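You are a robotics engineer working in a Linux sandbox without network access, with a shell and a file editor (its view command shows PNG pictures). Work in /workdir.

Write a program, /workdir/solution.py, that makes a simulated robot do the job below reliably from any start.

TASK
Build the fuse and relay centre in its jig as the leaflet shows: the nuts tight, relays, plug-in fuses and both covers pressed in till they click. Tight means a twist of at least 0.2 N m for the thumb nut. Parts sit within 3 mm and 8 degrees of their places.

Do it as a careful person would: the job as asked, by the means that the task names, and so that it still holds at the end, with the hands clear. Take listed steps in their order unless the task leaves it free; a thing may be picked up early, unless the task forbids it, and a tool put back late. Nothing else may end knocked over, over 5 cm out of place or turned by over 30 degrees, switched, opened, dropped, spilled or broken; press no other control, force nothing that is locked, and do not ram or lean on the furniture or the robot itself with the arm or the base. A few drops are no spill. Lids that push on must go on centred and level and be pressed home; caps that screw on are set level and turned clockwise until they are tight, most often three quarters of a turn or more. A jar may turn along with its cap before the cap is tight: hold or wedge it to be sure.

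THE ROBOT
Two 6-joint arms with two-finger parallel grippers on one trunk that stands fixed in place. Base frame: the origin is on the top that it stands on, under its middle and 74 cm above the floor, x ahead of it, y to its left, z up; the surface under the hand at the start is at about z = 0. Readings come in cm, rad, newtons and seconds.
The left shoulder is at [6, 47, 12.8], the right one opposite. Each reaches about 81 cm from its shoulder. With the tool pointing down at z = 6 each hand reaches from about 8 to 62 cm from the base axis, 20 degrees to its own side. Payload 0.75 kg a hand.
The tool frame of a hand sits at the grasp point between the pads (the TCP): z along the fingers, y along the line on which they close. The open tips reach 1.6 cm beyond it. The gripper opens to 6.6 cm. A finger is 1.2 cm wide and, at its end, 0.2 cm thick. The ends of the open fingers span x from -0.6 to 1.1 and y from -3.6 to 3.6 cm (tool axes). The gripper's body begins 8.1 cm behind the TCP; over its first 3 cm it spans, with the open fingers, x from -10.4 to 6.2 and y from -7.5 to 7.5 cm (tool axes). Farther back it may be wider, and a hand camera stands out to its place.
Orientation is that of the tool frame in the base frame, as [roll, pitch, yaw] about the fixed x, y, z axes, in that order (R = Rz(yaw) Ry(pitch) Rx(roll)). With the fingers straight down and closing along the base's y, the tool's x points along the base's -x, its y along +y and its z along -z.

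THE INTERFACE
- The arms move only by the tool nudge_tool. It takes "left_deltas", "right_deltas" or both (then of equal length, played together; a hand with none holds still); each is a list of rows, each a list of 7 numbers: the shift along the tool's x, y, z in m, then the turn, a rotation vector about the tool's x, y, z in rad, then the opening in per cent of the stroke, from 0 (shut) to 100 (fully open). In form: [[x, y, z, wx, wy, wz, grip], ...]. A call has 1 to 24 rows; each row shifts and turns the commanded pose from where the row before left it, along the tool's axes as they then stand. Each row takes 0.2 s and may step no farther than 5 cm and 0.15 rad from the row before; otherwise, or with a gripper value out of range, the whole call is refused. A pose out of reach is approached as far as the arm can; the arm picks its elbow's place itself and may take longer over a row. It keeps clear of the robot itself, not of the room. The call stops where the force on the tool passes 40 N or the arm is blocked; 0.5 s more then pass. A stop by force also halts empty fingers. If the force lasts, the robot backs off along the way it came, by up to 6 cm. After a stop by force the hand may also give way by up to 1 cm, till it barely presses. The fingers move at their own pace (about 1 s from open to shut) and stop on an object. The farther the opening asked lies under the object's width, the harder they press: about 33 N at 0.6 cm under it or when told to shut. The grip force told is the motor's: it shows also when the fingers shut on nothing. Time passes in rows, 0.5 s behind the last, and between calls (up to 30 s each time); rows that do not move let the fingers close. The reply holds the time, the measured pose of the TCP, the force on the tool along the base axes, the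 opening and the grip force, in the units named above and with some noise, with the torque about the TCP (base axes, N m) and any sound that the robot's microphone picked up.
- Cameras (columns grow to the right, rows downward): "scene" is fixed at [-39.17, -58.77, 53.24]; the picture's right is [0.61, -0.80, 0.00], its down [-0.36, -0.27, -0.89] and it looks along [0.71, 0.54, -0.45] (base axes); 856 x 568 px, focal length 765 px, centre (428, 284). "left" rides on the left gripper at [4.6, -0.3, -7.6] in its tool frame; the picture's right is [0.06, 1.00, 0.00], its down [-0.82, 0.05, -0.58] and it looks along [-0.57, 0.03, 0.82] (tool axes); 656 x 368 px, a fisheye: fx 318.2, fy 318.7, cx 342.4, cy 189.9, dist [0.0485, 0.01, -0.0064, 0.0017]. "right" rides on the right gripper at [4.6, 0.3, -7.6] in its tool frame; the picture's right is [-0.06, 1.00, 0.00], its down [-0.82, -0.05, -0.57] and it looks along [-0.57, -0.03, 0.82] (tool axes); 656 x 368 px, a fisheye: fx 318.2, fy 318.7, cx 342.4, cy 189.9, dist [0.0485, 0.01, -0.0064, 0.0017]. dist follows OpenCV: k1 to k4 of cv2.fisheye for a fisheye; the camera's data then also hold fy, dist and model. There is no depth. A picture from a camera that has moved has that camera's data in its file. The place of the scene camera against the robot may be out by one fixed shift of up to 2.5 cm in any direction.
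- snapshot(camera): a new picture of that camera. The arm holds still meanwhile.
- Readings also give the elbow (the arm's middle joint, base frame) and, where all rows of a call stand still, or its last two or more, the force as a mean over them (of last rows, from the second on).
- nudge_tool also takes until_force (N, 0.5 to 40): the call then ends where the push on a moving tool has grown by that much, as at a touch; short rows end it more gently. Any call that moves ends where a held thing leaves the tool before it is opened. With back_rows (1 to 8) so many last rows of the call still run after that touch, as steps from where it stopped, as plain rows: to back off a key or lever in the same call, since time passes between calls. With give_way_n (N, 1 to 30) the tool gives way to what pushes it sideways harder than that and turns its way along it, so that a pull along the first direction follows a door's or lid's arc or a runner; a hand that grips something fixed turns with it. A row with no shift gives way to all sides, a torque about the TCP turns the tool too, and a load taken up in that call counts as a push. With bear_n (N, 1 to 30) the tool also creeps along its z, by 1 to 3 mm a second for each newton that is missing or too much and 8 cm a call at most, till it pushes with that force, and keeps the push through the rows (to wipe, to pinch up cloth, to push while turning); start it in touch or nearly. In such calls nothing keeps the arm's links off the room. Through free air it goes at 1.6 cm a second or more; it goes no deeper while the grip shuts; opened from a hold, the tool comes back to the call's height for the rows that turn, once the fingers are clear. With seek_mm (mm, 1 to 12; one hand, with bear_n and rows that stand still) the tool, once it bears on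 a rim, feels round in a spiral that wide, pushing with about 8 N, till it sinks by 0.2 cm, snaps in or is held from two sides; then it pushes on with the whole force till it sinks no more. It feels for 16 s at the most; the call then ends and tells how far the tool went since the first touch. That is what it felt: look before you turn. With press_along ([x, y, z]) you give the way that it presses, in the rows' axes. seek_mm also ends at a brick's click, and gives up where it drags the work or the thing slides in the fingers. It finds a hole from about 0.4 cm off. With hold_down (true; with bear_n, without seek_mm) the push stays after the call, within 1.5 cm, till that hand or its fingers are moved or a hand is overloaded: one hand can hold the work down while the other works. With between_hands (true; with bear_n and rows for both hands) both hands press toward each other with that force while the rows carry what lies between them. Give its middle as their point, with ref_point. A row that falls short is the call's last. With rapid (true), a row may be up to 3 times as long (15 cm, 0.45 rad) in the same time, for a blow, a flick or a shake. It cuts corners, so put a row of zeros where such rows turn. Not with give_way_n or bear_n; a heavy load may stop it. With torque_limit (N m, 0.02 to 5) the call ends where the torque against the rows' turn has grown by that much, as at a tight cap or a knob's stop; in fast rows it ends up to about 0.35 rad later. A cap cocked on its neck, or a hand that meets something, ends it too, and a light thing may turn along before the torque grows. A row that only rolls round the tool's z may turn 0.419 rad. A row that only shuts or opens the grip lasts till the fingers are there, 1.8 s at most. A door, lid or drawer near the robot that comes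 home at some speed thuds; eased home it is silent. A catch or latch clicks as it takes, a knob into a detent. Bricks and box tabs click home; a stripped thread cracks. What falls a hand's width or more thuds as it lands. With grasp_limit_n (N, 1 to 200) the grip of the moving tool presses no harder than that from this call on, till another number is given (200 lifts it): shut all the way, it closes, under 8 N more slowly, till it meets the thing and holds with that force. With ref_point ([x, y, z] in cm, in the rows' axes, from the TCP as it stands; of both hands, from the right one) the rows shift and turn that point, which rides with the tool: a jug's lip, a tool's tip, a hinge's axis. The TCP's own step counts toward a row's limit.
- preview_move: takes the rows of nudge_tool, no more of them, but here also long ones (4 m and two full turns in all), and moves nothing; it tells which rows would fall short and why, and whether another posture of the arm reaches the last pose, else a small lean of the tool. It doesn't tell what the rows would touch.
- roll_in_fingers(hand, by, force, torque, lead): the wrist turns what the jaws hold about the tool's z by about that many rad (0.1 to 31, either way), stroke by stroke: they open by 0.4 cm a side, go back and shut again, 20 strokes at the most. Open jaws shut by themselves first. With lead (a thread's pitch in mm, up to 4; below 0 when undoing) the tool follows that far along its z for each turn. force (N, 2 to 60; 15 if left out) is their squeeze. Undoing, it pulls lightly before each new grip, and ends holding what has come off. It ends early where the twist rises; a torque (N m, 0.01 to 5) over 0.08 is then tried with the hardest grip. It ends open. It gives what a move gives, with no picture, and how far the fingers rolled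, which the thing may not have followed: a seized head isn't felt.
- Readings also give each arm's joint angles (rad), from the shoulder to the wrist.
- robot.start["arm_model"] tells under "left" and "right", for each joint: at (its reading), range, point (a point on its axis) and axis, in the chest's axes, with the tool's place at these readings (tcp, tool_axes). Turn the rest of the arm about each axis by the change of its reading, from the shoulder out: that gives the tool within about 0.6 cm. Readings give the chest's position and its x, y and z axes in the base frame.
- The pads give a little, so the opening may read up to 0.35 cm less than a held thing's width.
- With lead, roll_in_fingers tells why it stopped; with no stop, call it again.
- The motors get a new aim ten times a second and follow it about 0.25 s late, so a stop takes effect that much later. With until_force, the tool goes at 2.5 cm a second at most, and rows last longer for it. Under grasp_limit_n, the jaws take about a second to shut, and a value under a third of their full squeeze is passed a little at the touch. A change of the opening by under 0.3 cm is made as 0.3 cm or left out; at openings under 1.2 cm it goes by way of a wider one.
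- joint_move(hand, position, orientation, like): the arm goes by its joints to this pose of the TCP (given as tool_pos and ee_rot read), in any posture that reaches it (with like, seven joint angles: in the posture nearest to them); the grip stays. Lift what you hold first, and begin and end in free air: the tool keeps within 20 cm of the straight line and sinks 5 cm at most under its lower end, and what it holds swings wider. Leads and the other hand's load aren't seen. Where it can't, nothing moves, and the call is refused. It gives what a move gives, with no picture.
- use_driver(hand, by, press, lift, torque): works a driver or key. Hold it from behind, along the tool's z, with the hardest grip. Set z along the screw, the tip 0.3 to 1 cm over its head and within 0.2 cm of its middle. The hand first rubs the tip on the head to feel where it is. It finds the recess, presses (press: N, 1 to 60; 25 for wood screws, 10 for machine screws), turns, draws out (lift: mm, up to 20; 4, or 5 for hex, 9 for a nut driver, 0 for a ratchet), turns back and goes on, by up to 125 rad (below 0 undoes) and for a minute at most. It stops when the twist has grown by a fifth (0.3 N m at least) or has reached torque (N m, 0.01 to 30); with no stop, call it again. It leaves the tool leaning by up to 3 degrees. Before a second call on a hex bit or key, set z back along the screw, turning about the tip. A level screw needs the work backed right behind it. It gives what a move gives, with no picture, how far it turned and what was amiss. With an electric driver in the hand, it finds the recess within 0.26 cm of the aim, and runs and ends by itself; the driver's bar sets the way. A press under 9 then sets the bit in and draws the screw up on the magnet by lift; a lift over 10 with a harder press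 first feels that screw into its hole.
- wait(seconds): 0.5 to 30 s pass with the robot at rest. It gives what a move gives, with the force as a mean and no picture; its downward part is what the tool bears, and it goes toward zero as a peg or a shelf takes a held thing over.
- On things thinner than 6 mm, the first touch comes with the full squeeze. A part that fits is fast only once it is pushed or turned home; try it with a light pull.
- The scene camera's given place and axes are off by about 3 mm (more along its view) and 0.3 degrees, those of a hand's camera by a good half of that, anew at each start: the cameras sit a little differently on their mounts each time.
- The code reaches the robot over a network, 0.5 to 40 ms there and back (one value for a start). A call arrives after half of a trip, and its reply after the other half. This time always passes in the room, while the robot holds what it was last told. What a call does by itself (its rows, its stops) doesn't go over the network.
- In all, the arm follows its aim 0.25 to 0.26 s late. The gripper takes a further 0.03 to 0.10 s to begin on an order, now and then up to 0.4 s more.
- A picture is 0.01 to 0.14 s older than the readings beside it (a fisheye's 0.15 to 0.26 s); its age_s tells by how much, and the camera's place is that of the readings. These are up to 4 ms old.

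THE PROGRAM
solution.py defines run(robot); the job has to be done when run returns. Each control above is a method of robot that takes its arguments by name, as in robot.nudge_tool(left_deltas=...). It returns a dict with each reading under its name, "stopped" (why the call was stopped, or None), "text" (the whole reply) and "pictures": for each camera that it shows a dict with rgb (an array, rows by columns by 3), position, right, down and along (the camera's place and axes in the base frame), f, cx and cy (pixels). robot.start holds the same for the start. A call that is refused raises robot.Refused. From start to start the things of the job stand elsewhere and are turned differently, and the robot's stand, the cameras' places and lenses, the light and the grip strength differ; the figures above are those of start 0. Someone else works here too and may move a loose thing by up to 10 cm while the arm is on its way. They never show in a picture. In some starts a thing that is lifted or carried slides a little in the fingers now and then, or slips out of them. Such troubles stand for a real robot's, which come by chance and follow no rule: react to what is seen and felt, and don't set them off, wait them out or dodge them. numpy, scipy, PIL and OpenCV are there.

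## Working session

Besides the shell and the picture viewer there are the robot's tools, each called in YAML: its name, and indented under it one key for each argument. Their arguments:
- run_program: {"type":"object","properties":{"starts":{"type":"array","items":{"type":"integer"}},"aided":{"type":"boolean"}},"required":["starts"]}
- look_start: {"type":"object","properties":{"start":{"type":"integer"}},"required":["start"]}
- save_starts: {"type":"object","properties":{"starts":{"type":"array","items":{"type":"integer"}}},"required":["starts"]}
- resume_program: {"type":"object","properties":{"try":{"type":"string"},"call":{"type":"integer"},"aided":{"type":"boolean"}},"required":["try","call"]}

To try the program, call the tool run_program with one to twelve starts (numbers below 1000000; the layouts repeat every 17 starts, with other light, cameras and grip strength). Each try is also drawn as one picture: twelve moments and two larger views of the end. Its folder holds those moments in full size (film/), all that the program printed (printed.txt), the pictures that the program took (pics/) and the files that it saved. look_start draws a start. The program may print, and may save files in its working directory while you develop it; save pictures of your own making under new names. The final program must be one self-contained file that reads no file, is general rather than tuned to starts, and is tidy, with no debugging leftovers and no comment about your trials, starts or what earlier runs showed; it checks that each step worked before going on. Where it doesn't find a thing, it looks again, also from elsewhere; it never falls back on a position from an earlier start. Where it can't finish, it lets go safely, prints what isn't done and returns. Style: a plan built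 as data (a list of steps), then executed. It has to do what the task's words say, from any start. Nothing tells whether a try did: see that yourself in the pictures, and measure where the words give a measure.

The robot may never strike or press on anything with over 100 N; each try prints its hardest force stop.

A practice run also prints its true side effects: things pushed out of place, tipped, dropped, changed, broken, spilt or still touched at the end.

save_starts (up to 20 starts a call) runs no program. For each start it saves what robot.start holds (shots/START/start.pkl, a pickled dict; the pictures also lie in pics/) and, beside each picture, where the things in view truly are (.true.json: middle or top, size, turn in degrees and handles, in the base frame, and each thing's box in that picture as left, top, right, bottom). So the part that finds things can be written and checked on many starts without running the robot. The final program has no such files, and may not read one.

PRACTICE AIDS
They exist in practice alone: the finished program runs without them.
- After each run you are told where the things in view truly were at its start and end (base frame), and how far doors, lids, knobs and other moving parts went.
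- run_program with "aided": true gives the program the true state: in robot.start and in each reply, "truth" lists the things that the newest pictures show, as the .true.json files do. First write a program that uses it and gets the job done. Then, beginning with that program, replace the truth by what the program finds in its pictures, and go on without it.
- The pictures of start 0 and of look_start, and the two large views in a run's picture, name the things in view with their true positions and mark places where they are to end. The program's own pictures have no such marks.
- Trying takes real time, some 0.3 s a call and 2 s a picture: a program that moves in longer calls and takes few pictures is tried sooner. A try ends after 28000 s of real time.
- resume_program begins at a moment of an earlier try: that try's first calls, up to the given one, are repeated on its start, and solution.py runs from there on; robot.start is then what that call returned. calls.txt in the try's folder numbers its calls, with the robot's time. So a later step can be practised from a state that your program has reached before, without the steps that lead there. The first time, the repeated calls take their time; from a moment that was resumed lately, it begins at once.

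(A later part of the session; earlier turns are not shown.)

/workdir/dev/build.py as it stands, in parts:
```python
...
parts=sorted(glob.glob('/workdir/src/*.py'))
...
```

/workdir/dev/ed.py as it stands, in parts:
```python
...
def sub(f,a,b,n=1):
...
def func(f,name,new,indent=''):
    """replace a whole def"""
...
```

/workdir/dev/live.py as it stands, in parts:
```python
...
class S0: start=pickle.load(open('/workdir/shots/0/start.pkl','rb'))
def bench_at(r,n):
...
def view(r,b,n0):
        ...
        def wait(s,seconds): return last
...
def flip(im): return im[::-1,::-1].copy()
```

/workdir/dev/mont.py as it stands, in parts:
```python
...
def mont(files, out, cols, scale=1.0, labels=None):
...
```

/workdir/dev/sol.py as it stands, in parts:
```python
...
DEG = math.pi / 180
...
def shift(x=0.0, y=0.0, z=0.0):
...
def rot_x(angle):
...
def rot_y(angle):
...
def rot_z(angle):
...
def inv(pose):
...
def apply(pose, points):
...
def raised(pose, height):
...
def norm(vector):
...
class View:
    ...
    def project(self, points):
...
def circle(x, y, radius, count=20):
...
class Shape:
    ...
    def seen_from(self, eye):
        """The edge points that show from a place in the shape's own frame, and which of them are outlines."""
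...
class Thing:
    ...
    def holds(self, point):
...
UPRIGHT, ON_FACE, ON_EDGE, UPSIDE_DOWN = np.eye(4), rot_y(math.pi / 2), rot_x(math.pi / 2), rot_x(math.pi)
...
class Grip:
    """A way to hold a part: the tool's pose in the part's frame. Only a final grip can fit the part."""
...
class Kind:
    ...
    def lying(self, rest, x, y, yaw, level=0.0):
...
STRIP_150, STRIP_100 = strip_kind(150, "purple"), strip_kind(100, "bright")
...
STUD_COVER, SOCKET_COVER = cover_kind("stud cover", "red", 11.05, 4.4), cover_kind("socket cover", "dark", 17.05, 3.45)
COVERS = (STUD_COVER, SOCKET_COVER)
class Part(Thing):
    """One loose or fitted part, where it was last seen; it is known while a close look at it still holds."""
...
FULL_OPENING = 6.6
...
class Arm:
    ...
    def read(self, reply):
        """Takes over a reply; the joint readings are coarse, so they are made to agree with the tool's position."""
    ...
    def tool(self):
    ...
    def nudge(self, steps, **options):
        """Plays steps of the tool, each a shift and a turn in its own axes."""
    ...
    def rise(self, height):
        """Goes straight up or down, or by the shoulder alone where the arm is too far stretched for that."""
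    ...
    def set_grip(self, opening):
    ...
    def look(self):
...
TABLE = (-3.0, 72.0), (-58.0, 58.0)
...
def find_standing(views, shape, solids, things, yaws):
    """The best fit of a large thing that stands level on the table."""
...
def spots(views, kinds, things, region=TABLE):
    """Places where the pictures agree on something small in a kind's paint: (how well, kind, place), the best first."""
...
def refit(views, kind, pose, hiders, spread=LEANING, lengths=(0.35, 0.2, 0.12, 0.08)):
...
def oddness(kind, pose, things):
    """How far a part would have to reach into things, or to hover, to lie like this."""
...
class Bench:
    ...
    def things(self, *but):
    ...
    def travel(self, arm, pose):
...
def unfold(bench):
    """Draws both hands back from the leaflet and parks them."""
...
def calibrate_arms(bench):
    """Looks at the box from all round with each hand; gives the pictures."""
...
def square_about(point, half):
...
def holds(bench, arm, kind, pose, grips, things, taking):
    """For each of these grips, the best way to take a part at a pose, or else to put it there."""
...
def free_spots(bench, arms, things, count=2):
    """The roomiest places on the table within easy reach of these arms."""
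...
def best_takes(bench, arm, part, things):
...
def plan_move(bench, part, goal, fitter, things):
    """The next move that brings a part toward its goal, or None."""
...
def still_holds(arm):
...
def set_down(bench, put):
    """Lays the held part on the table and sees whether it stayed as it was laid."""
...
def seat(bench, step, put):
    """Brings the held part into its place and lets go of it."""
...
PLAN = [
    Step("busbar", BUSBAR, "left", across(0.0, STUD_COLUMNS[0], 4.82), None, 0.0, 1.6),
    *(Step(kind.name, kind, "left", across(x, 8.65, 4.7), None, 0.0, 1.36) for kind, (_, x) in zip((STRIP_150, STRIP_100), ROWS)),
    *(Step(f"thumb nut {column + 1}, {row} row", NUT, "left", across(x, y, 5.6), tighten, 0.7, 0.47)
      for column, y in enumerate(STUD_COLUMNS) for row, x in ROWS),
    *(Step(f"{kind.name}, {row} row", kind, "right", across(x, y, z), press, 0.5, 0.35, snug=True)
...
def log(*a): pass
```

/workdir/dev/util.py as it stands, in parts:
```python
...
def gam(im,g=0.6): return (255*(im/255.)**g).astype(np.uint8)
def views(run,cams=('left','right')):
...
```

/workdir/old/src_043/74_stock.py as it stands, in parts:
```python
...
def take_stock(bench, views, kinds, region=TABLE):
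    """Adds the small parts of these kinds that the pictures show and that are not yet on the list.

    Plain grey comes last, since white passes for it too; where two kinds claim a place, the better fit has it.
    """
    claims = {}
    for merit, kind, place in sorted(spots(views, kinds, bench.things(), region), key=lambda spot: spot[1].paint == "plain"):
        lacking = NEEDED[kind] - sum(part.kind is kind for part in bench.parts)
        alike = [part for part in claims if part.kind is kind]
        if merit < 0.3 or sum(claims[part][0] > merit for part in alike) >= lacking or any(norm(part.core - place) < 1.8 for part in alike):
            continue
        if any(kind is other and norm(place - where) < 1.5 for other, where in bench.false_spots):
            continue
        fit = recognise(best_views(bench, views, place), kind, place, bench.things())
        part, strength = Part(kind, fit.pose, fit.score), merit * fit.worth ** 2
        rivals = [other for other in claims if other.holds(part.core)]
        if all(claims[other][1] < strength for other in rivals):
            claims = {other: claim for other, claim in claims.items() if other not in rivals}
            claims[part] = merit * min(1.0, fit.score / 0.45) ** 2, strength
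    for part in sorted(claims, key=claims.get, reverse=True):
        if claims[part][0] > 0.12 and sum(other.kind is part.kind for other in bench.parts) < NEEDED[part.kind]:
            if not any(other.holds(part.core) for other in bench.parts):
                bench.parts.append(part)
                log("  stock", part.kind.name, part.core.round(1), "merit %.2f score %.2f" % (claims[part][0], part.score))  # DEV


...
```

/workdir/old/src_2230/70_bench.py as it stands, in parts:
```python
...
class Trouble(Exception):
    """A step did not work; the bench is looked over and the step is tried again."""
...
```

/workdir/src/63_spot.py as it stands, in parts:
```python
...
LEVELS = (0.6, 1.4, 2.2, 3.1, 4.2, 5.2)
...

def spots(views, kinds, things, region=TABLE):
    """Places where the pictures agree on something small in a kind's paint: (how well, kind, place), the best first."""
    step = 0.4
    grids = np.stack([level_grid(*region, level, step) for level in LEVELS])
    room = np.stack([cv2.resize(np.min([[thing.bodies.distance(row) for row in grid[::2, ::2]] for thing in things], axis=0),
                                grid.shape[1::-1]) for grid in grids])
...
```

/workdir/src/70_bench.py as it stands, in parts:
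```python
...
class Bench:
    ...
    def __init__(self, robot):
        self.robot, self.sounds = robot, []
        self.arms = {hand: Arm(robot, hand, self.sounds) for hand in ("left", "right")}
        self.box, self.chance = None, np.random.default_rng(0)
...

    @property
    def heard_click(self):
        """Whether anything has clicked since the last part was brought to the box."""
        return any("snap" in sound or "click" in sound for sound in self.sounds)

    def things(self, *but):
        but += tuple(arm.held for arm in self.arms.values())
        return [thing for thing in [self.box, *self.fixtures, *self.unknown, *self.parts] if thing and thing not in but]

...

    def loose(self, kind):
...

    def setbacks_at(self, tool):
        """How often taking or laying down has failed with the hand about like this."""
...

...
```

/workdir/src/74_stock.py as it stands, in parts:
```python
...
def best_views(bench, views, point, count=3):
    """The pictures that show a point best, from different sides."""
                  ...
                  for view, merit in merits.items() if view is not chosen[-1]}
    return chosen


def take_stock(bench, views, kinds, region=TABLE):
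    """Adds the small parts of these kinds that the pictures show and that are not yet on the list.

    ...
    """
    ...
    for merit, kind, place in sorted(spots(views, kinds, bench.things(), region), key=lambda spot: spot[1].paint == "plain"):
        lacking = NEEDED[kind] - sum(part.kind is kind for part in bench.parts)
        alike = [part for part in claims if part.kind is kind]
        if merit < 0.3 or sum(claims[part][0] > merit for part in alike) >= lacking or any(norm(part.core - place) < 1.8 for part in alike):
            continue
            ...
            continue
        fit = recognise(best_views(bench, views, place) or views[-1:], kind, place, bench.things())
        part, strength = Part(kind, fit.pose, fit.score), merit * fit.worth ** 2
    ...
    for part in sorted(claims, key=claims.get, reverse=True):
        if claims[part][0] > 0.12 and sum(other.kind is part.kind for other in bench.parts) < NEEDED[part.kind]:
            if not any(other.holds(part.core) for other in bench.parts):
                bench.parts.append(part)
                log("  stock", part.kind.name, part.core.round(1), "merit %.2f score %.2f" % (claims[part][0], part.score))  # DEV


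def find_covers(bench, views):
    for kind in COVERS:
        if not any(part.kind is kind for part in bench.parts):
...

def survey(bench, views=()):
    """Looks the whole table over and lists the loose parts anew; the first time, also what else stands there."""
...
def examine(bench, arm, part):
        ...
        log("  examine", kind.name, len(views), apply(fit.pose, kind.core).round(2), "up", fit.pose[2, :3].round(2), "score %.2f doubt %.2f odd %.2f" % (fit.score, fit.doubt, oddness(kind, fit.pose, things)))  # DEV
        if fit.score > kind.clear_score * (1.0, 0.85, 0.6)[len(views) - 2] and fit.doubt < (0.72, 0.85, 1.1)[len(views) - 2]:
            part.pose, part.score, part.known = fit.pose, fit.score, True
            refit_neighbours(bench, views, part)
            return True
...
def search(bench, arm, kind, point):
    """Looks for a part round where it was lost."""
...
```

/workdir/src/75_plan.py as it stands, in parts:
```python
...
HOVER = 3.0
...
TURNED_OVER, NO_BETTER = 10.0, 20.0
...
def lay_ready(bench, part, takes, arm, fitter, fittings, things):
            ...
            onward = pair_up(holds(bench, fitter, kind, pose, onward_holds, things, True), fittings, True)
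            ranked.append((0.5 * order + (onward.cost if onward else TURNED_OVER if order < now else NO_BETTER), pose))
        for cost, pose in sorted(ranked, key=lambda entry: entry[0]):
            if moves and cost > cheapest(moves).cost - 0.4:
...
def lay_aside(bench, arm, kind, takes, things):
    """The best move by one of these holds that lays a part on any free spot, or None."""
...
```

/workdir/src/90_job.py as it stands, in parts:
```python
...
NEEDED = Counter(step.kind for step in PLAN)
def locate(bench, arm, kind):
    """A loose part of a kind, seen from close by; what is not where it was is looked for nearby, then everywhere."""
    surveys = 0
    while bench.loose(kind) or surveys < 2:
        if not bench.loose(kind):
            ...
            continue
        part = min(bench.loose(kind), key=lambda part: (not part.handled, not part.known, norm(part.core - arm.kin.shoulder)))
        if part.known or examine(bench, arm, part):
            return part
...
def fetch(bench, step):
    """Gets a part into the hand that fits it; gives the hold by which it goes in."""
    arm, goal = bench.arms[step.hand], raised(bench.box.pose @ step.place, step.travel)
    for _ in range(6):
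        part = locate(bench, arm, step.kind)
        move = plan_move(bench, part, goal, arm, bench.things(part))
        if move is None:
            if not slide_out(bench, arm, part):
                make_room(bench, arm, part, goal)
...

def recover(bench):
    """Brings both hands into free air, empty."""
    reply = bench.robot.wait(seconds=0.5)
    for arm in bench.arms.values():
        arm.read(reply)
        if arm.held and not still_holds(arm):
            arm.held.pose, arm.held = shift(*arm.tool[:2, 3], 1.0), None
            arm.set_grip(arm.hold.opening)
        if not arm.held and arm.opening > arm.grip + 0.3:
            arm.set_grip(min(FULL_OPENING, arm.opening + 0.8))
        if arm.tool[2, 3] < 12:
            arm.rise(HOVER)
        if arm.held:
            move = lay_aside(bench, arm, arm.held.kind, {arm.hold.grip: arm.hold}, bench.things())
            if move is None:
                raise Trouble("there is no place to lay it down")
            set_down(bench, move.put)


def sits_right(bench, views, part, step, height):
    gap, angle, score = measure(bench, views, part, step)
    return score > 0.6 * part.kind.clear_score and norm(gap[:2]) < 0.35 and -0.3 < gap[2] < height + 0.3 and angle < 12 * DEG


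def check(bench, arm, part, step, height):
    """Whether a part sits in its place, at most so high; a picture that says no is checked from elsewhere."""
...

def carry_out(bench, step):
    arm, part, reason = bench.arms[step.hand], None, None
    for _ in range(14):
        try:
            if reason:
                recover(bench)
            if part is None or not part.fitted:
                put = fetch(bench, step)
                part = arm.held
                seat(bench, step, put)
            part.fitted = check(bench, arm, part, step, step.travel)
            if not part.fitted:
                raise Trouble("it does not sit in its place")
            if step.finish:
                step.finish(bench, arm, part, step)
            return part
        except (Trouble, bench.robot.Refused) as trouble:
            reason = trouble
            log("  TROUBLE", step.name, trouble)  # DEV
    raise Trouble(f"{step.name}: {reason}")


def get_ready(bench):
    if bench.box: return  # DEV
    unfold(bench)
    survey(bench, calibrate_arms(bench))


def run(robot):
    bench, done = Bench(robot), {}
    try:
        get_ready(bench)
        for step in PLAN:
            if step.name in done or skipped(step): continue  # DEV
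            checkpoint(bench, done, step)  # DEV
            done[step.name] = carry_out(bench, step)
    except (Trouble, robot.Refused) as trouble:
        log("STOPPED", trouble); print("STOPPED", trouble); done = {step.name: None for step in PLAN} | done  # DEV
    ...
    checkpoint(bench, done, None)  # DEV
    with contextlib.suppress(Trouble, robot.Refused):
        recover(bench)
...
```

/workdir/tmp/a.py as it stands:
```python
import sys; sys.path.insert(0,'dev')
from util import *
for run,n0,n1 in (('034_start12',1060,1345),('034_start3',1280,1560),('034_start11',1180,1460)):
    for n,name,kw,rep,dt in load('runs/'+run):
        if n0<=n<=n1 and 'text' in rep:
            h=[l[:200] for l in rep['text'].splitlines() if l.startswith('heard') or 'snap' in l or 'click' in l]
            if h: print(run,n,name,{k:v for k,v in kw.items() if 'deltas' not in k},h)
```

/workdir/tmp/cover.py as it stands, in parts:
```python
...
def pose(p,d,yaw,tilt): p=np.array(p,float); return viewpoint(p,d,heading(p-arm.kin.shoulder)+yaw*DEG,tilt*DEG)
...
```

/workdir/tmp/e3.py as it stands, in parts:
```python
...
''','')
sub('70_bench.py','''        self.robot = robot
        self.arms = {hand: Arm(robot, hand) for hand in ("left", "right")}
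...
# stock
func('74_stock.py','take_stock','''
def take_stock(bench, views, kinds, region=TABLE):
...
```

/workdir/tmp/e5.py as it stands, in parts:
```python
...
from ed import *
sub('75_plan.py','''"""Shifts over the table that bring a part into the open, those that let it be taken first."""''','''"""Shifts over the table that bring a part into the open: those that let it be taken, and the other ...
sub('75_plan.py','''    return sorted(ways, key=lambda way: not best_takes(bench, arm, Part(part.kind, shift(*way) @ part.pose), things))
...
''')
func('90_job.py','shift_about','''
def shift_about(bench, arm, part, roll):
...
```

View /workdir/tmp/m.png

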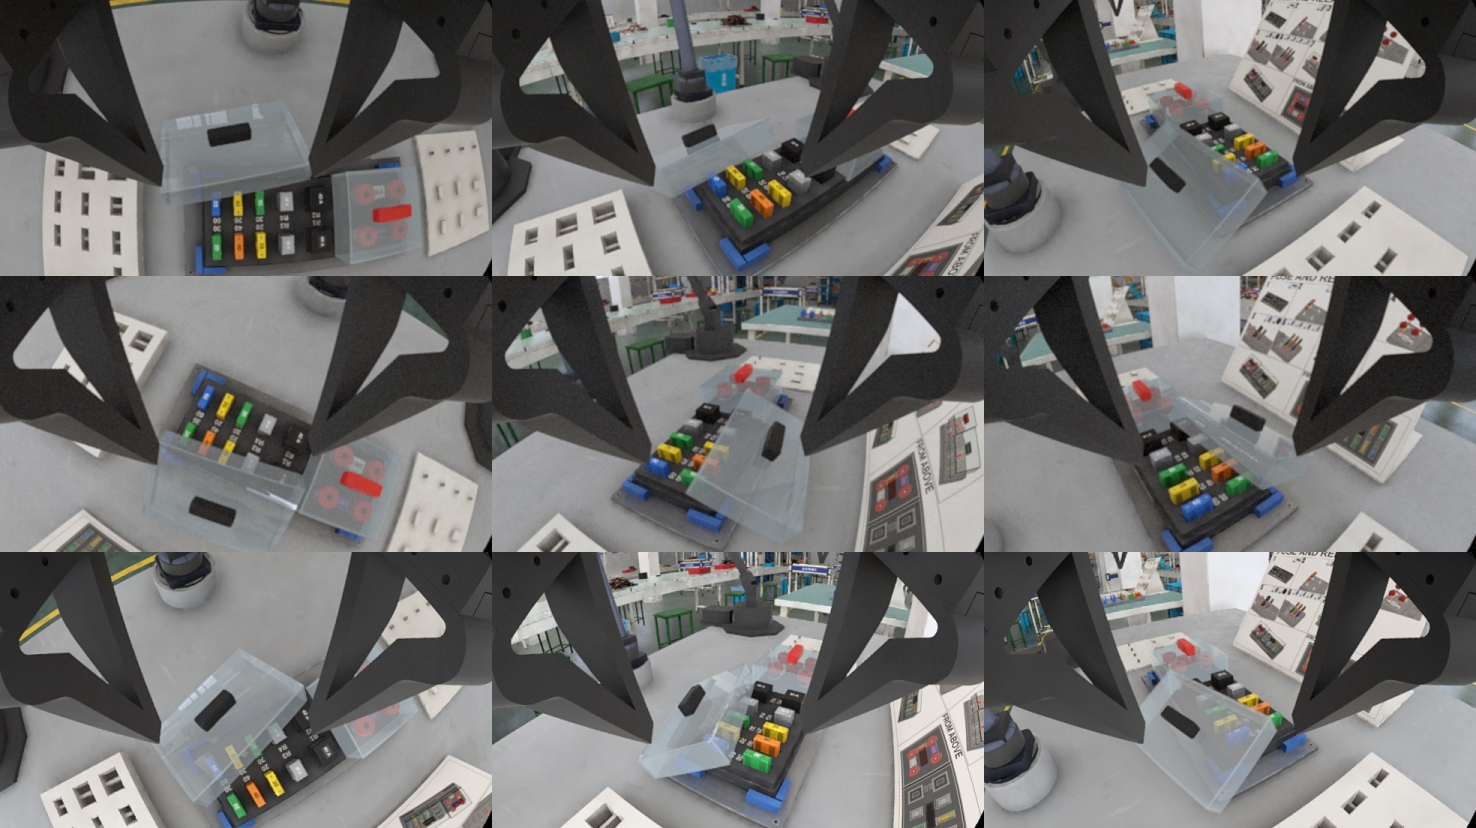

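```bash
cd /workdir; export OMP_NUM_THREADS=1 OPENBLAS_NUM_THREADS=1; cat > tmp/c2.py <<'E'
import sys,time; sys.path.insert(0,'/workdir/dev')
from live import *
CASES=[('044_start1005',2093,(2110,2113,2116)),('044_start1006',1628,(1645,1648,1651)),('044_start1008',1935,(1952,1955,1958))]
out=[]
def draw(v,shape,pose):
    im=np.ascontiguousarray(gam(v.image[...,::-1],0.7)); idx,_=shape.seen_from(apply(inv(pose),v.pose[:3,3]))
    for p in v.project(apply(pose,shape.points[idx])): cv2.circle(im,(int(p[0]),int(p[1])),1,(0,255,0),-1)
    return flip(im)
def find_tipped(views,kind,things,region):
    hiders=[t.bodies for t in things if t.shape.opaque]; fits=[]
    for merit,_,place in spots(views,[kind],things,region)[:3]:
        seeds=[shift(*place)@rot_z(yaw*DEG)@tip@shift(*-kind.core) for yaw in range(0,180,15) for tip in (UPRIGHT,rot_y(.5),rot_y(-.5),rot_x(.35),rot_x(-.35))]
        fits+=[refit(views,kind,s,hiders,(1,1,1,.3,.3,.2),(1.6,1.0,0.6)) for s in seeds]
    fits=sorted(fits,key=lambda f:-f.score*f.seen)[:8]
    fits=[refit(views,kind,f.pose,hiders,(1,1,1,.3,.3,.2),(1.0,.6,.4,.3,.2)) for f in fits]
    print([(round(f.score,2),round(f.seen)) for f in fits])
    return max(fits,key=lambda f:f.score*f.seen)
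for r,n,ns in CASES:
    b=bench_at(r,n); vs=[view(r,b,k) for k in ns]
    part=[p for p in b.parts if p.kind is SOCKET_COVER][0]; things=b.things(part)
    sol.LEVELS=(3.6,4.4,5.2,6.0,6.8,7.6,8.4)
    t=time.time(); f=find_tipped(vs,SOCKET_COVER,things,square_about(b.box.pose[:3,3]+(0,-5,0),16)); print(r,f.score,f.seen,apply(f.pose,SOCKET_COVER.core),f.pose[2,:3],oddness(SOCKET_COVER,f.pose,things),time.time()-t)
    out+=[draw(v,SOCKET_COVER.shape,f.pose) for v in vs]
mont(out,'/workdir/tmp/m.png',3,0.75)
E
python3 tmp/c2.py
```

```text
[(0.47, 694), (0.47, 694), (0.47, 694), (0.47, 694), (0.47, 694), (0.47, 694), (0.47, 694), (0.47, 693)]
044_start1005 0.4744387582901445 693.542129848545 [20.814 -7.757  6.529] [0.478 0.002 0.878] 0.0 11.891195297241211
[(0.42, 731), (0.42, 731), (0.42, 731), (0.42, 731), (0.42, 731), (0.42, 731), (0.29, 551), (0.28, 554)]
044_start1006 0.42289512240273414 731.3182696512321 [39.573 -2.572  6.705] [-0.468  0.034  0.883] 0.0 11.839946746826172
[(0.53, 761), (0.53, 761), (0.53, 761), (0.53, 760), (0.53, 761), (0.53, 760), (0.53, 761), (0.53, 760)]
044_start1008 0.5288412988514166 760.5155607175681 [22.602 -6.189  6.518] [ 0.501 -0.005  0.866] 0.0 12.989372968673706
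```

View /workdir/tmp/m.png

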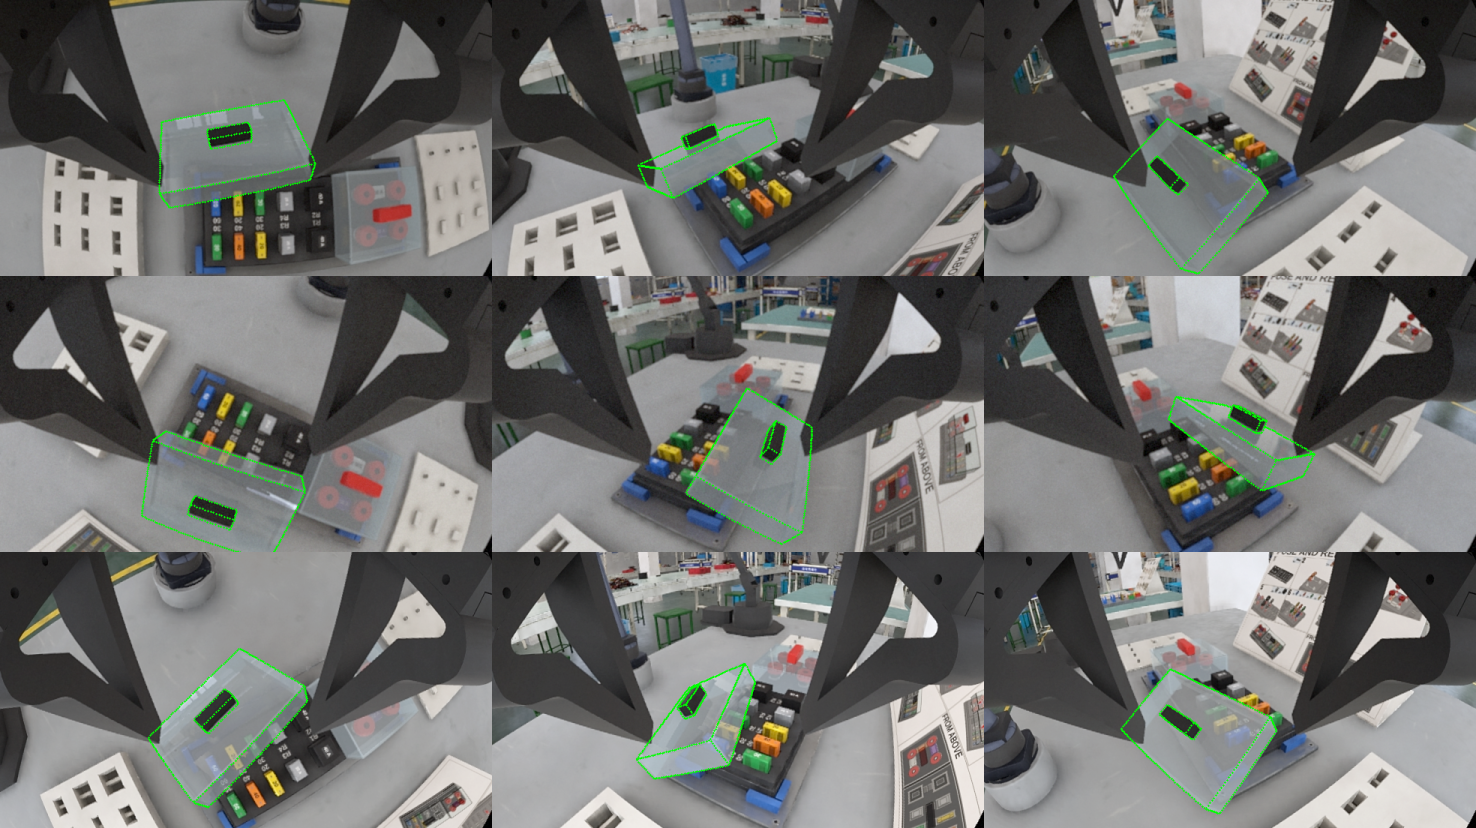

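```bash
cd /workdir; export OMP_NUM_THREADS=1 OPENBLAS_NUM_THREADS=1; cat > tmp/p2.py <<'E'
import sys,time; sys.path.insert(0,'/workdir/dev')
from live import *
b=bench_at('044_start1017',222)
arm=b.arms['left']; kind=STRIP_100
part=[p for p in b.parts if p.kind is kind][0]
things=b.things(part)
places=free_spots(b,{arm},things); print(places, free_spots(b,{arm},things,5))
step=PLAN[2]; goal=raised(b.box.pose@step.place,step.travel)
for pl in free_spots(b,{arm},things,3):
  row=[]
  for yaw in range(0,180,30):
    part.pose=kind.lying(UPSIDE_DOWN,*pl[:2],yaw*DEG); t=time.time()
    takes=best_takes(b,arm,part,things)
    m=plan_move(b,part,goal,arm,things)
    row.append('%d:%.1f(%d,%d)'%(yaw,m.cost,len(holds(b,arm,kind,part.pose,kind.grips[-4:],things,True)),sum(g in kind.grips[-4:] for g in takes)))
  print(pl,row,time.time()-t)
E
python3 tmp/p2.py
```

```text
[array([52. , 48. ,  1.5]), array([10. , 22. ,  1.5])] [array([52. , 48. ,  1.5]), array([10. , 22. ,  1.5]), array([46. , 52. ,  1.5]), array([50. , 30. ,  1.5]), array([48. , 42. ,  1.5])]
[52.  48.   1.5] ['0:21.1(0,0)', '30:21.1(0,0)', '60:10.9(3,3)', '90:10.9(3,3)', '120:10.9(3,3)', '150:10.9(3,3)'] 1.5019118785858154
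[10.  22.   1.5] ['0:10.9(3,3)', '30:10.8(3,3)', '60:21.1(0,0)', '90:21.1(0,0)', '120:21.1(0,0)', '150:10.8(3,3)'] 1.4314281940460205
[46.  52.   1.5] ['0:21.1(0,0)', '30:11.0(3,3)', '60:10.8(3,3)', '90:10.9(3,3)', '120:10.8(3,3)', '150:10.9(3,3)'] 1.3614754676818848
```

```bash
cd /workdir; cat src/60_calib.py; cat dev/ed.py dev/build.py; cat runs/043_*/log.txt | grep "stock.*cover" | awk '{print $NF}' | sort -n | awk '{printf "%s ",$1}'
```

```text
# ---------------------------------------------------------------- calibrating the arms on the fuse box

def find_fingers(arm, views):
    """Corrects the camera's place on the hand by where the open fingers show in it."""
    fingers = Shape(finger_solids(views[0].opening), step=0.2)
    views = [view.unmasked() for view in views]
    for view in views:
        view.pose = arm.read_mount
    spread = [0.4, 0.4, 0.4, 0.002, 0.002, 0.002]
    starts = [shift(x, y, z) for x in (-0.25, 0.25) for y in (-0.3, 0.0, 0.3) for z in (-0.3, 0.3)]
    rough = max((fit_shape(views[:2], fingers, np.eye(4), np.eye(4), spread, (10, 5, 3), start=start)
                 for start in starts), key=lambda fit: fit.score)
    fit = fit_shape(views, fingers, np.eye(4), np.eye(4), spread, (4, 2.5, 2), start=rough.pose)
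    if fit.score > 0.5:
        arm.mount = arm.finger_mount = inv(fit.pose) @ arm.read_mount
    return fit


def relief(grey, known):
    """What is lighter or darker than its surroundings, where the picture is known."""
    def blur(image, width):
        return cv2.GaussianBlur(image * known, (0, 0), width) / (cv2.GaussianBlur(known, (0, 0), width) + 1e-3)

    level = np.log(grey + 8).astype(np.float32)
    return np.clip(blur(level, 1.0) - blur(level, 5.0), -0.6, 0.6) * known


def box_sketch(yaw, step):
    """The box's top in shades of grey, as a level picture would show it."""
    x, y, _ = np.moveaxis(apply(rot_z(-yaw), level_grid((-12, 12), (-17, 17), 0.0, step)), -1, 0)
    x = np.abs(x)
    grey = np.where((x < 5.3) & (np.abs(y) < 13.9), 60.0, 110.0)
    grey[(x < 5.2) & (np.abs(y - 3.05) < 0.38)] = 20
    for column, (length, width) in zip(POCKET_COLUMNS, POCKET_SIZES):
        grey[(np.abs(x - ROW) < length / 2) & (np.abs(y - column) < width / 2)] = 22
        grey[(x < 0.8) & (np.abs(y - column) < 0.5)] = 115
    for column in STUD_COLUMNS:
        grey[np.hypot(x - ROW, y - column) < 0.95] = 130
    grey[(np.abs(x - ROW) < 0.35) & (np.abs(y - 8.7) < 1.15)] = 115
    return relief(grey, np.ones(grey.shape, np.float32)) * ((x < 6.0) & (np.abs(y) < 14.5)).astype(np.float32)


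def fit_box(view, guess, loose=False, hiders=()):
    frame = guess @ shift(z=DECK)
    if loose:
        return fit_shape([view], BOX, guess, frame, [1.5, 1.5, 1.5, 0.08, 0.08, 0.08], (12, 8, 5, 3, 2, 2), hiders)
    return fit_shape([view], BOX, guess, frame, [0.3, 0.3, 0.3, 0.01, 0.01, 0.01], (6, 3, 2, 2), hiders)


def search_box(view):
    """Looks for the box all over a picture."""
    step, matches = 0.2, []
    sketches = [(yaw, box_sketch(yaw, step)) for yaw in np.arange(-32, 33, 4) * DEG]
    for height in (DECK - 1.5, DECK, DECK + 1.5):
        grid = level_grid((8, 56), (-36, 36), height, step)
        pixels = view.project(grid)
        picture = relief(sample(view.grey, pixels), view.shows(pixels).astype(np.float32))
        for yaw, sketch in sketches:
            _, match, _, (column, row) = cv2.minMaxLoc(cv2.matchTemplate(picture, sketch, cv2.TM_CCORR))
            matches.append((match, shift(*(grid[row, column] + (12, 17, -DECK))) @ rot_z(yaw)))
    matches.sort(key=lambda match: -match[0])
    return max((fit_box(view, pose, loose=True) for _, pose in matches[:4]), key=lambda fit: fit.score)


def calibrate(sightings, box):
    """Finds the box's pose and each arm's errors from sightings: (arm, joint readings, the box in the camera).

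    An arm's errors are its six joint offsets, the shift of its camera and how far its shoulder has sunk.
    """
    arms = list({arm.hand: arm for arm, _, _ in sightings}.values())
    usual = np.array([0.0] * 9 + [0.3])
    spread = np.array([0.025, 0.015, 0.02, 0.05, 0.04, 0.05, 0.06, 0.06, 0.06, 0.15])

    def unpack(values):
        return shift(*values[:2]) @ rot_z(values[2]), values[3:].reshape(-1, 10)

    def errors(values):
        pose, own = unpack(values)
        rows = [((own - usual) / spread).ravel()]
        for arm, q, seen in sightings:
            mine = own[arms.index(arm)]
            expected = raised(arm.read_kin.forward(q + mine[:6]), -mine[9])
            tool = pose @ inv(shift(*mine[6:9]) @ arm.finger_mount @ seen)
            rows.append(to_twist(inv(expected) @ tool) / [0.06, 0.06, 0.06, 0.004, 0.004, 0.003])
        return np.concatenate(rows)

    first = np.concatenate([box[:2, 3], [heading(box[:, 0])]] + [usual] * len(arms))
    result = optimize.least_squares(errors, first, loss="soft_l1", f_scale=2.0, x_scale="jac", max_nfev=30)
    box, own = unpack(result.x)
    for arm, mine in zip(arms, own):
        arm.offsets, arm.mount = mine[:6], shift(*mine[6:9]) @ arm.finger_mount
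        arm.kin.shoulder = arm.read_kin.shoulder - mine[9] * UP
    return box, float(np.median(np.abs(result.fun[own.size:])))
import re
def sub(f,a,b,n=1):
    f='/workdir/src/'+f if '/' not in f else f
    s=open(f).read(); assert s.count(a)>=1,(f,a); open(f,'w').write(s.replace(a,b,n))
def func(f,name,new,indent=''):
    """replace a whole def"""
    f='/workdir/src/'+f; s=open(f).read()
    m=re.search(rf'^{indent}def {name}\(.*?(?=^{indent}[^\s]|\Z)' if not indent else rf'^{indent}def {name}\(.*?(?=^{indent}[^\s]|^[^\s]|\Z)',s,re.S|re.M); assert m,name
    tail=re.search(r'\n*\Z',m.group(0)).group(0)
    open(f,'w').write(s[:m.start()]+(new.strip('\n')+tail if new else '')+s[m.end():])
"""python3 dev/build.py [final | exp/a.py ...]: lines ending in '# DEV' are dropped from the final build"""
import sys,glob
parts=sorted(glob.glob('/workdir/src/*.py'))
src='\n\n'.join(open(p).read().rstrip('\n')+'\n' for p in parts)
clean=''.join(l for l in src.splitlines(True) if not l.rstrip().endswith('# DEV'))
open('/workdir/dev/sol.py','w').write(src+'\n\ndef log(*a): pass\n')
src=src.replace('bench, done = Bench(robot), {}','bench, done = resumed(robot)')
txt=clean if sys.argv[1:]==['final'] else src+''.join('\n\n'+open(e).read() for e in sys.argv[1:])
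open('/workdir/solution.py','w').write(txt)
compile(txt,'solution.py','exec'); print(len(txt.splitlines()),'lines')

import dis,builtins,types
G={'__name__':'chk'}; exec(compile(txt,'solution.py','exec'),G); used=set()
def walk(c):
    for i in dis.get_instructions(c):
        if i.opname in('LOAD_GLOBAL','LOAD_NAME'):
            used.add(i.argval)
            if i.opname=='LOAD_GLOBAL' and i.argval not in G and not hasattr(builtins,i.argval): print('UNDEFINED',i.argval,'in',c.co_name)
    for k in c.co_consts:
        if isinstance(k,types.CodeType): walk(k)
walk(compile(txt,'solution.py','exec'))
if sys.argv[1:]==['final']: print('unused:',[n for n in G if n not in used and not n.startswith('__') and n!='run'])
0.24 0.27 0.29 0.32 0.32 0.32 0.32 0.33 0.33 0.35 0.35 0.36 0.37 0.37 0.37 0.38 0.39 0.39 0.40 0.40 0.40 0.40 0.40 0.41 0.43 0.44 0.46 
```

```bash
cd /workdir; export OMP_NUM_THREADS=1 OPENBLAS_NUM_THREADS=1; cp -r src old/src_044; python3 - <<'E'
import sys; sys.path.insert(0,'dev')
from ed import *
sub('63_spot.py','def spots(views, kinds, things, region=TABLE):','def spots(views, kinds, things, region, levels=LEVELS):')
sub('63_spot.py','for level in LEVELS])','for level in levels])')
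func('74_stock.py','find_covers','''
def tipped_fits(bench, views, kind, region):
    """Fits of a cover that may lie anyhow, from the places that look most like its handle."""
    fits, spread = [], (1.0, 1.0, 1.0, 0.3, 0.3, 0.2)
    tips = UPRIGHT, rot_y(0.5), rot_y(-0.5), rot_x(0.35), rot_x(-0.35)
    for _, _, place in spots(views, [kind], bench.things(), region, np.arange(3.6, 11.0, 0.8))[:4]:
        near, hiders = best_views(bench, views, place), bench.hiders(place)
        seeds = [shift(*place) @ rot_z(yaw * DEG) @ tip @ shift(*-kind.core) for yaw in range(0, 180, 20) for tip in tips]
        rough = max((refit(near, kind, seed, hiders, spread, (1.6, 1.0, 0.6)) for seed in seeds), key=lambda fit: fit.score * fit.seen)
        fits.append(refit(near, kind, rough.pose, hiders, spread, (1.0, 0.6, 0.4, 0.3, 0.2)))
    return fits


def find_covers(bench, views, region=TABLE):
    for kind in filter(bench.lacks, COVERS):
        fit = find_standing(views, kind.shape, kind.shape.solids, bench.things(), range(0, 180, 5))
        if fit.score < 0.25:
            fit = max([fit] + tipped_fits(bench, views, kind, region), key=lambda fit: fit.score)
        if fit.score > 0.12:
            bench.parts.append(Part(kind, fit.pose, fit.score))
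        log("  stock", kind.name, fit.pose[:3, 3].round(1), fit.pose[2, :3].round(2), "score %.2f" % fit.score)  # DEV
''')
sub('74_stock.py','''    return chosen


def take_stock''','''    return chosen or views[-1:]


def take_stock''')
sub('74_stock.py','best_views(bench, views, place) or views[-1:], kind','best_views(bench, views, place), kind')
sub('74_stock.py','''        lacking = NEEDED[kind] - sum(part.kind is kind for part in bench.parts)
''','')
sub('74_stock.py','>= lacking or','>= bench.lacks(kind) or')
sub('74_stock.py','''        if claims[part][0] > 0.12 and sum(other.kind is part.kind for other in bench.parts) < NEEDED[part.kind]:
            if not any(other.holds(part.core) for other in bench.parts):
                bench.parts.append(part)
                log(''','''        if claims[part][0] > 0.12 and bench.lacks(part.kind) and not any(other.holds(part.core) for other in bench.parts):
            bench.parts.append(part)
            log(''')
sub('74_stock.py','''        if fit.score > kind.clear_score * (1.0, 0.85, 0.6)[len(views) - 2] and fit.doubt < (0.72, 0.85, 1.1)[len(views) - 2]:
            part.pose, part.score, part.known = fit.pose, fit.score, True
''','''        share, doubt = {2: (1.0, 0.72), 3: (0.85, 0.85), 4: (0.6, 1.1)}[len(views)]
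        if fit.score > share * kind.clear_score and fit.doubt < doubt and (kind in COVERS or oddness(kind, fit.pose, things) < 0.6):
            part.pose, part.score, part.known = fit.pose, fit.score, True
            bench.parts = [other for other in bench.parts if other is part or other.fitted or not part.holds(other.core)]
''')
sub('74_stock.py','''        find_covers(bench, views)
    else:''','''        find_covers(bench, views, square_about(point, 16))
    else:''')
sub('70_bench.py','''    def setbacks_at(''','''    def lacks(self, kind):
        """How many parts of a kind have not been found."""
        return NEEDED[kind] - sum(part.kind is kind for part in self.parts)

    def setbacks_at(''')
sub('70_bench.py','''        self.robot, self.sounds = robot, []
''','''        self.robot, self.sounds, self.mishaps = robot, [], (Trouble, robot.Refused, ValueError)
''')
sub('75_plan.py','''            ranked.append((0.5 * order + (onward.cost if onward else TURNED_OVER if order < now else NO_BETTER), pose))
''','''            cost = onward.cost if onward else TURNED_OVER if order < now else NO_BETTER + bench.chance.uniform(0, 5)
            ranked.append((0.5 * order + cost, pose))
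''')
sub('90_job.py','''        part = min(bench.loose(kind), key=lambda part: (not part.handled, not part.known, norm(part.core - arm.kin.shoulder)))
''','''        part = max(bench.loose(kind), key=urgency)
''')
sub('90_job.py','''    surveys = 0
    while''','''    def urgency(part):
        return bench.box.near(part.core, 0.1), part.handled, part.known, -norm(part.core - arm.kin.shoulder)

    surveys = 0
    while''')
sub('90_job.py','''    for _ in range(6):
        part = locate''','''    for attempt in range(6):
        part = locate''')
sub('90_job.py','''        if move is None:
            if not slide_out''','''        if move is None or (move.cost > NO_BETTER and attempt == 4):
            if not slide_out''')
func('90_job.py','recover','''
def recover(bench):
    """Brings both hands into free air, empty, and looks for what has fallen."""
    reply = bench.robot.wait(seconds=0.5)
    for arm in bench.arms.values():
        arm.read(reply)
        fallen = arm.held if arm.held and not still_holds(arm) else None
        if fallen:
            arm.held = None
            bench.parts.remove(fallen)
            arm.set_grip(arm.hold.opening)
        if not arm.held and arm.opening > arm.grip + 0.3:
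            arm.set_grip(min(FULL_OPENING, arm.opening + 0.8))
        if arm.tool[2, 3] < 12:
            arm.rise(HOVER)
        if arm.held:
            move = lay_aside(bench, arm, arm.held.kind, {arm.hold.grip: arm.hold}, bench.things())
            if move is None:
                raise Trouble("there is no place to lay it down")
            set_down(bench, move.put)
        if fallen:
            search(bench, arm, fallen.kind, arm.tool[:3, 3])
            if bench.lacks(fallen.kind):
                survey(bench)
''')
func('90_job.py','carry_out','''
def carry_out(bench, step):
    """Does one step; after a mishap the hands are freed and it is taken up again, now and then with a new survey."""
    arm, part, reason = bench.arms[step.hand], None, None
    for attempt in range(14):
        try:
            if attempt:
                recover(bench)
            if part is None or not part.fitted:
                if attempt in (4, 9):
                    survey(bench)
                put = fetch(bench, step)
                part = arm.held
                seat(bench, step, put)
            part.fitted = check(bench, arm, part, step, step.travel)
            if not part.fitted:
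                raise Trouble("it does not sit in its place")
            if step.finish:
                step.finish(bench, arm, part, step)
            return part
        except bench.mishaps as mishap:
            reason = mishap
            log("  TROUBLE", step.name, mishap, *[__import__("traceback").format_exc()] * isinstance(mishap, ValueError))  # DEV
    raise Trouble(f"{step.name}: {reason}")
''')
func('90_job.py','get_ready','''
def get_ready(bench):
    if bench.box: return  # DEV
    for _ in range(3):
        try:
            unfold(bench)
            return survey(bench, calibrate_arms(bench))
        except bench.mishaps as mishap:
            reason = mishap
            log("  TROUBLE", "start", mishap)  # DEV
    raise Trouble(f"the first look round: {reason}")
''')
sub('90_job.py','except (Trouble, robot.Refused) as trouble:','except Trouble as trouble:')
sub('90_job.py','contextlib.suppress(Trouble, robot.Refused)','contextlib.suppress(*bench.mishaps)')
E
grep -n "spots(" src/*.py; sed -n '/^def survey/,/^def view_places/p' src/74_stock.py; cat tmp/smoke.py
```

```text
src/63_spot.py:58:def spots(views, kinds, things, region, levels=LEVELS):
src/74_stock.py:25:    for merit, kind, place in sorted(spots(views, kinds, bench.things(), region), key=lambda spot: spot[1].paint == "plain"):
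src/74_stock.py:47:    for _, _, place in spots(views, [kind], bench.things(), region, np.arange(3.6, 11.0, 0.8))[:4]:
src/74_stock.py:145:            near = spots(views, [kind], things, square_about(part.core, 4.5))
src/75_plan.py:77:def free_spots(bench, arms, things, count=2):
src/75_plan.py:107:    places = free_spots(bench, {arm, fitter}, things)
src/75_plan.py:146:    places = free_spots(bench, [arm], things)
def survey(bench, views=()):
    """Looks the whole table over and lists the loose parts anew; the first time, also what else stands there."""
    views = list(views)
    for arm in sorted(bench.arms.values(), key=lambda arm: arm.tool[1, 3] * arm.side):
        views += look_round(bench, arm, TABLE_VIEWS if bench.unknown else BOX_VIEWS[:3] + TABLE_VIEWS)
    if bench.unknown:
        bench.unknown = []
        for shape, yaws in ((POCKET_TRAY, range(-90, 90, 3)), (PEG_TRAY, range(-90, 90, 3)), (LEAFLET, range(-40, 41, 2))):
            bench.fixtures.append(Thing(shape, find_standing(views, shape, shape.solids[:1], bench.things(), yaws).pose))
    bench.parts = [part for part in bench.parts if part.fitted]
    find_covers(bench, views)
    take_stock(bench, views, [kind for kind in NEEDED if kind not in COVERS])


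def view_places(bench, arm, point, distance, *but):
import sys,os,runpy; sys.path.insert(0,'/workdir/dev')
from util import *
run,n=sys.argv[1],int(sys.argv[2])
rep=[l[3] for l in load('/workdir/runs/'+run) if l[0]==n and 'time' in l[3]][0]
os.makedirs('/workdir/tmp/sm',exist_ok=True); os.chdir('/workdir/tmp/sm')
class R:
    start=rep
    class Refused(Exception): pass
    def __getattr__(s,name):
        def f(**kw): print(name); sys.exit()
        return f
runpy.run_path('/workdir/solution.py')['run'](R())
```

```bash
cd /workdir; export OMP_NUM_THREADS=1 OPENBLAS_NUM_THREADS=1; python3 dev/build.py final; awk 'length>120' solution.py | wc -l; awk 'length>130' solution.py | wc -l;  awk 'length>140' solution.py | wc -l; python3 -c "import black" ; python3 -c "import pyflakes"; grep -v "# DEV" -n src/*.py | awk -F: '{l=$0; sub(/^[^:]*:[^:]*:/,"",l); if (length(l)>120) print $1":"$2}' | cut -d: -f1 | uniq -c
```

```text
2369 lines
unused: []
70
20
5
      2 src/20_view.py
      3 src/30_shapes.py
      2 src/40_things.py
     16 src/45_kinds.py
      5 src/50_arm.py
      2 src/62_find.py
      2 src/63_spot.py
      2 src/65_recognise.py
      2 src/70_bench.py
     14 src/74_stock.py
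      8 src/75_plan.py
      9 src/80_skills.py
      3 src/90_job.pyTraceback (most recent call last):
  File "<string>", line 1, in <module>
    import black
ModuleNotFoundError: No module named 'black'
Traceback (most recent call last):
  File "<string>", line 1, in <module>
    import pyflakes
ModuleNotFoundError: No module named 'pyflakes'
```

```bash
cd /workdir; export OMP_NUM_THREADS=1 OPENBLAS_NUM_THREADS=1; cat > exp/inject.py <<'E'
LIMIT=2700
_S=int('0'+re.sub(r'\D','',os.getcwd().split('start')[-1])); _rng=np.random.default_rng(_S)
_pools=[PLAN[0:7],PLAN[9:17],PLAN[17:18],PLAN[18:19]]
_todo={p[_rng.integers(len(p))].name for p in _pools}
_seat=seat
def seat(bench,step,put):
    if step.name in _todo:
        _todo.remove(step.name); arm=put.arm
        off=np.array([_rng.uniform(-4,4),_rng.uniform(0,5)*arm.side,0])*(1.6 if step.kind in COVERS else 1)*_rng.choice([1,1,0.2])
        bench.travel(arm,shift(*off)@raised(put.tool,step.entry+4.5)); arm.grip=FULL_OPENING
        with contextlib.suppress(Trouble): arm.nudge([np.zeros(6)])
        arm.read(bench.robot.wait(seconds=1.5)); arm.hold=arm.hold._replace(grip=Grip(None,9,0,False)); arm.look()
        log('INJECT',step.name,arm.tool[:3,3].round(1),off.round(1)); raise Trouble('injected')
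    return _seat(bench,step,put)
_locate=locate; _nf=Counter()
def locate(bench,arm,kind):
    if _nf[kind]: raise Trouble('gave up')
    try: return _locate(bench,arm,kind)
    except Trouble as t:
        if 'not found' in str(t): _nf[kind]+=1
        raise
_survey=survey
def survey(bench,views=()):
    if not any(_nf.values()): log('SURVEY'); _survey(bench,views)
_carry=carry_out
def carry_out(bench,step):
    try: return _carry(bench,step)
    except Trouble as t:
        log('FAILED',t); _nf.clear()
        with contextlib.suppress(Trouble): recover(bench)
E
python3 dev/build.py exp/rec.py exp/dev.py exp/inject.py; python3 tmp/smoke.py 034_start1 949
cat > tmp/c3.py <<'E'
import sys,time; sys.path.insert(0,'/workdir/dev')
from live import *
CASES=[('044_start1005',2093,(2110,2113,2116)),('044_start1006',1628,(1645,1648,1651)),('044_start1008',1935,(1952,1955,1958))]
for r,n,ns in CASES:
    b=bench_at(r,n); vs=[view(r,b,k) for k in ns]
    b.parts=[p for p in b.parts if p.kind is not SOCKET_COVER]
    t=time.time(); find_covers(b,vs,square_about(b.box.pose[:3,3]+(0,-5,0),16)); print(time.time()-t)
    part=b.parts[-1]; step=PLAN[-1]; arm=b.arms['right']
    m=plan_move(b,part,raised(b.box.pose@step.place,step.travel),arm,b.things(part)); print(m and (m.cost,m.final,m.take.tool[:3,2].round(2)))
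b=bench_at('044_start1017',222)
arm=b.arms['left']; kind=STRIP_100
part=[p for p in b.parts if p.kind is kind][0]; step=PLAN[2]; goal=raised(b.box.pose@step.place,step.travel)
for k in range(4):
    part.pose=kind.lying(UPSIDE_DOWN,52,48,0); row=[]
    for i in range(6):
        m=plan_move(b,part,goal,arm,b.things(part)); row.append(round(m.cost,1)); part.pose=m.put.pose
        if m.cost<20: break
    print(row)
E
python3 tmp/c3.py; df -h /workdir | tail -1; du -sh runs
```

```text
2522 lines
END troubles 0 t=1317 calls=949 cpu=1 real=0
/dev/vda        252G   11G   71G  14% /
9.2G	runsTraceback (most recent call last):
  File "/workdir/tmp/smoke.py", line 12, in <module>
    runpy.run_path('/workdir/solution.py')['run'](R())
    ~~~~~~~~~~~~~~~~~~~~~~~~~~~~~~~~~~~~~~~~~~~~~^^^^^
  File "/workdir/solution.py", line 2489, in run
    try: _run(r)
         ~~~~^^^
  File "/workdir/solution.py", line 2389, in run
    bench, done = resumed(robot)
                  ~~~~~~~^^^^^^^
  File "/workdir/solution.py", line 2472, in resumed
    upgrade(bench,S0)
    ~~~~~~~^^^^^^^^^^
  File "/workdir/solution.py", line 2478, in upgrade
    fresh=Bench(r)
  File "/workdir/solution.py", line 1359, in __init__
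    self.robot, self.sounds, self.mishaps = robot, [], (Trouble, robot.Refused, ValueError)
                                                                 ^^^^^^^^^^^^^
AttributeError: type object 'S0' has no attribute 'Refused'
Traceback (most recent call last):
  File "/workdir/tmp/c3.py", line 5, in <module>
    b=bench_at(r,n); vs=[view(r,b,k) for k in ns]
  File "/workdir/dev/live.py", line 10, in bench_at
    return G['upgrade'](G['_U'](open(f'{d}/ck/{k}.pk','rb')).load()[0],S0)
           ~~~~~~~~~~~~^^^^^^^^^^^^^^^^^^^^^^^^^^^^^^^^^^^^^^^^^^^^^^^^^^^
  File "<string>", line 43, in upgrade
  File "/workdir/dev/sol.py", line 1359, in __init__
    self.robot, self.sounds, self.mishaps = robot, [], (Trouble, robot.Refused, ValueError)
                                                                 ^^^^^^^^^^^^^
AttributeError: type object 'S0' has no attribute 'Refused'
```

```bash
cd /workdir; export OMP_NUM_THREADS=1 OPENBLAS_NUM_THREADS=1; python3 - <<'E'
import sys; sys.path.insert(0,'dev')
from ed import *
sub('70_bench.py','''        self.robot, self.sounds, self.mishaps = robot, [], (Trouble, robot.Refused, ValueError)
''','''        self.robot, self.sounds = robot, []
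''')
sub('70_bench.py','''    @property
    def heard_click''','''    @property
    def mishaps(self):
        """What may end a step early; pictures that leave nothing to fit give a ValueError."""
        return Trouble, self.robot.Refused, ValueError

    @property
    def heard_click''')
E
python3 dev/build.py exp/rec.py exp/dev.py exp/inject.py; python3 tmp/smoke.py 034_start1 949; python3 tmp/c3.py; rm -rf runs/0[0-2]*/pics runs/03*/pics runs/04[0-4]*/pics; du -sh runs
```

```text
2527 lines
wait
END troubles 0 t=1317 calls=949 cpu=1 real=0
  stock socket cover [22.1 -7.5  4.2] [0.48 0.   0.88] score 0.47
8.657289981842041
(np.float64(0.7163329784877963), True, array([ 0.47,  0.08, -0.88]))
  stock socket cover [38.3 -2.6  4.4] [-0.47  0.03  0.88] score 0.42
8.454760551452637
(np.float64(1.6429346205896378), True, array([-0.27,  0.26, -0.93]))
  stock socket cover [23.9 -5.8  4.2] [ 0.5  -0.    0.87] score 0.53
10.168935537338257
(np.float64(0.7564312133313147), True, array([ 0.48,  0.13, -0.87]))
[np.float64(21.1), np.float64(10.9)]
[np.float64(21.4), np.float64(10.9)]
[np.float64(21.2), np.float64(10.8)]
[np.float64(21.1), np.float64(21.8), np.float64(21.2), np.float64(10.9)]
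5.6G	runs
```

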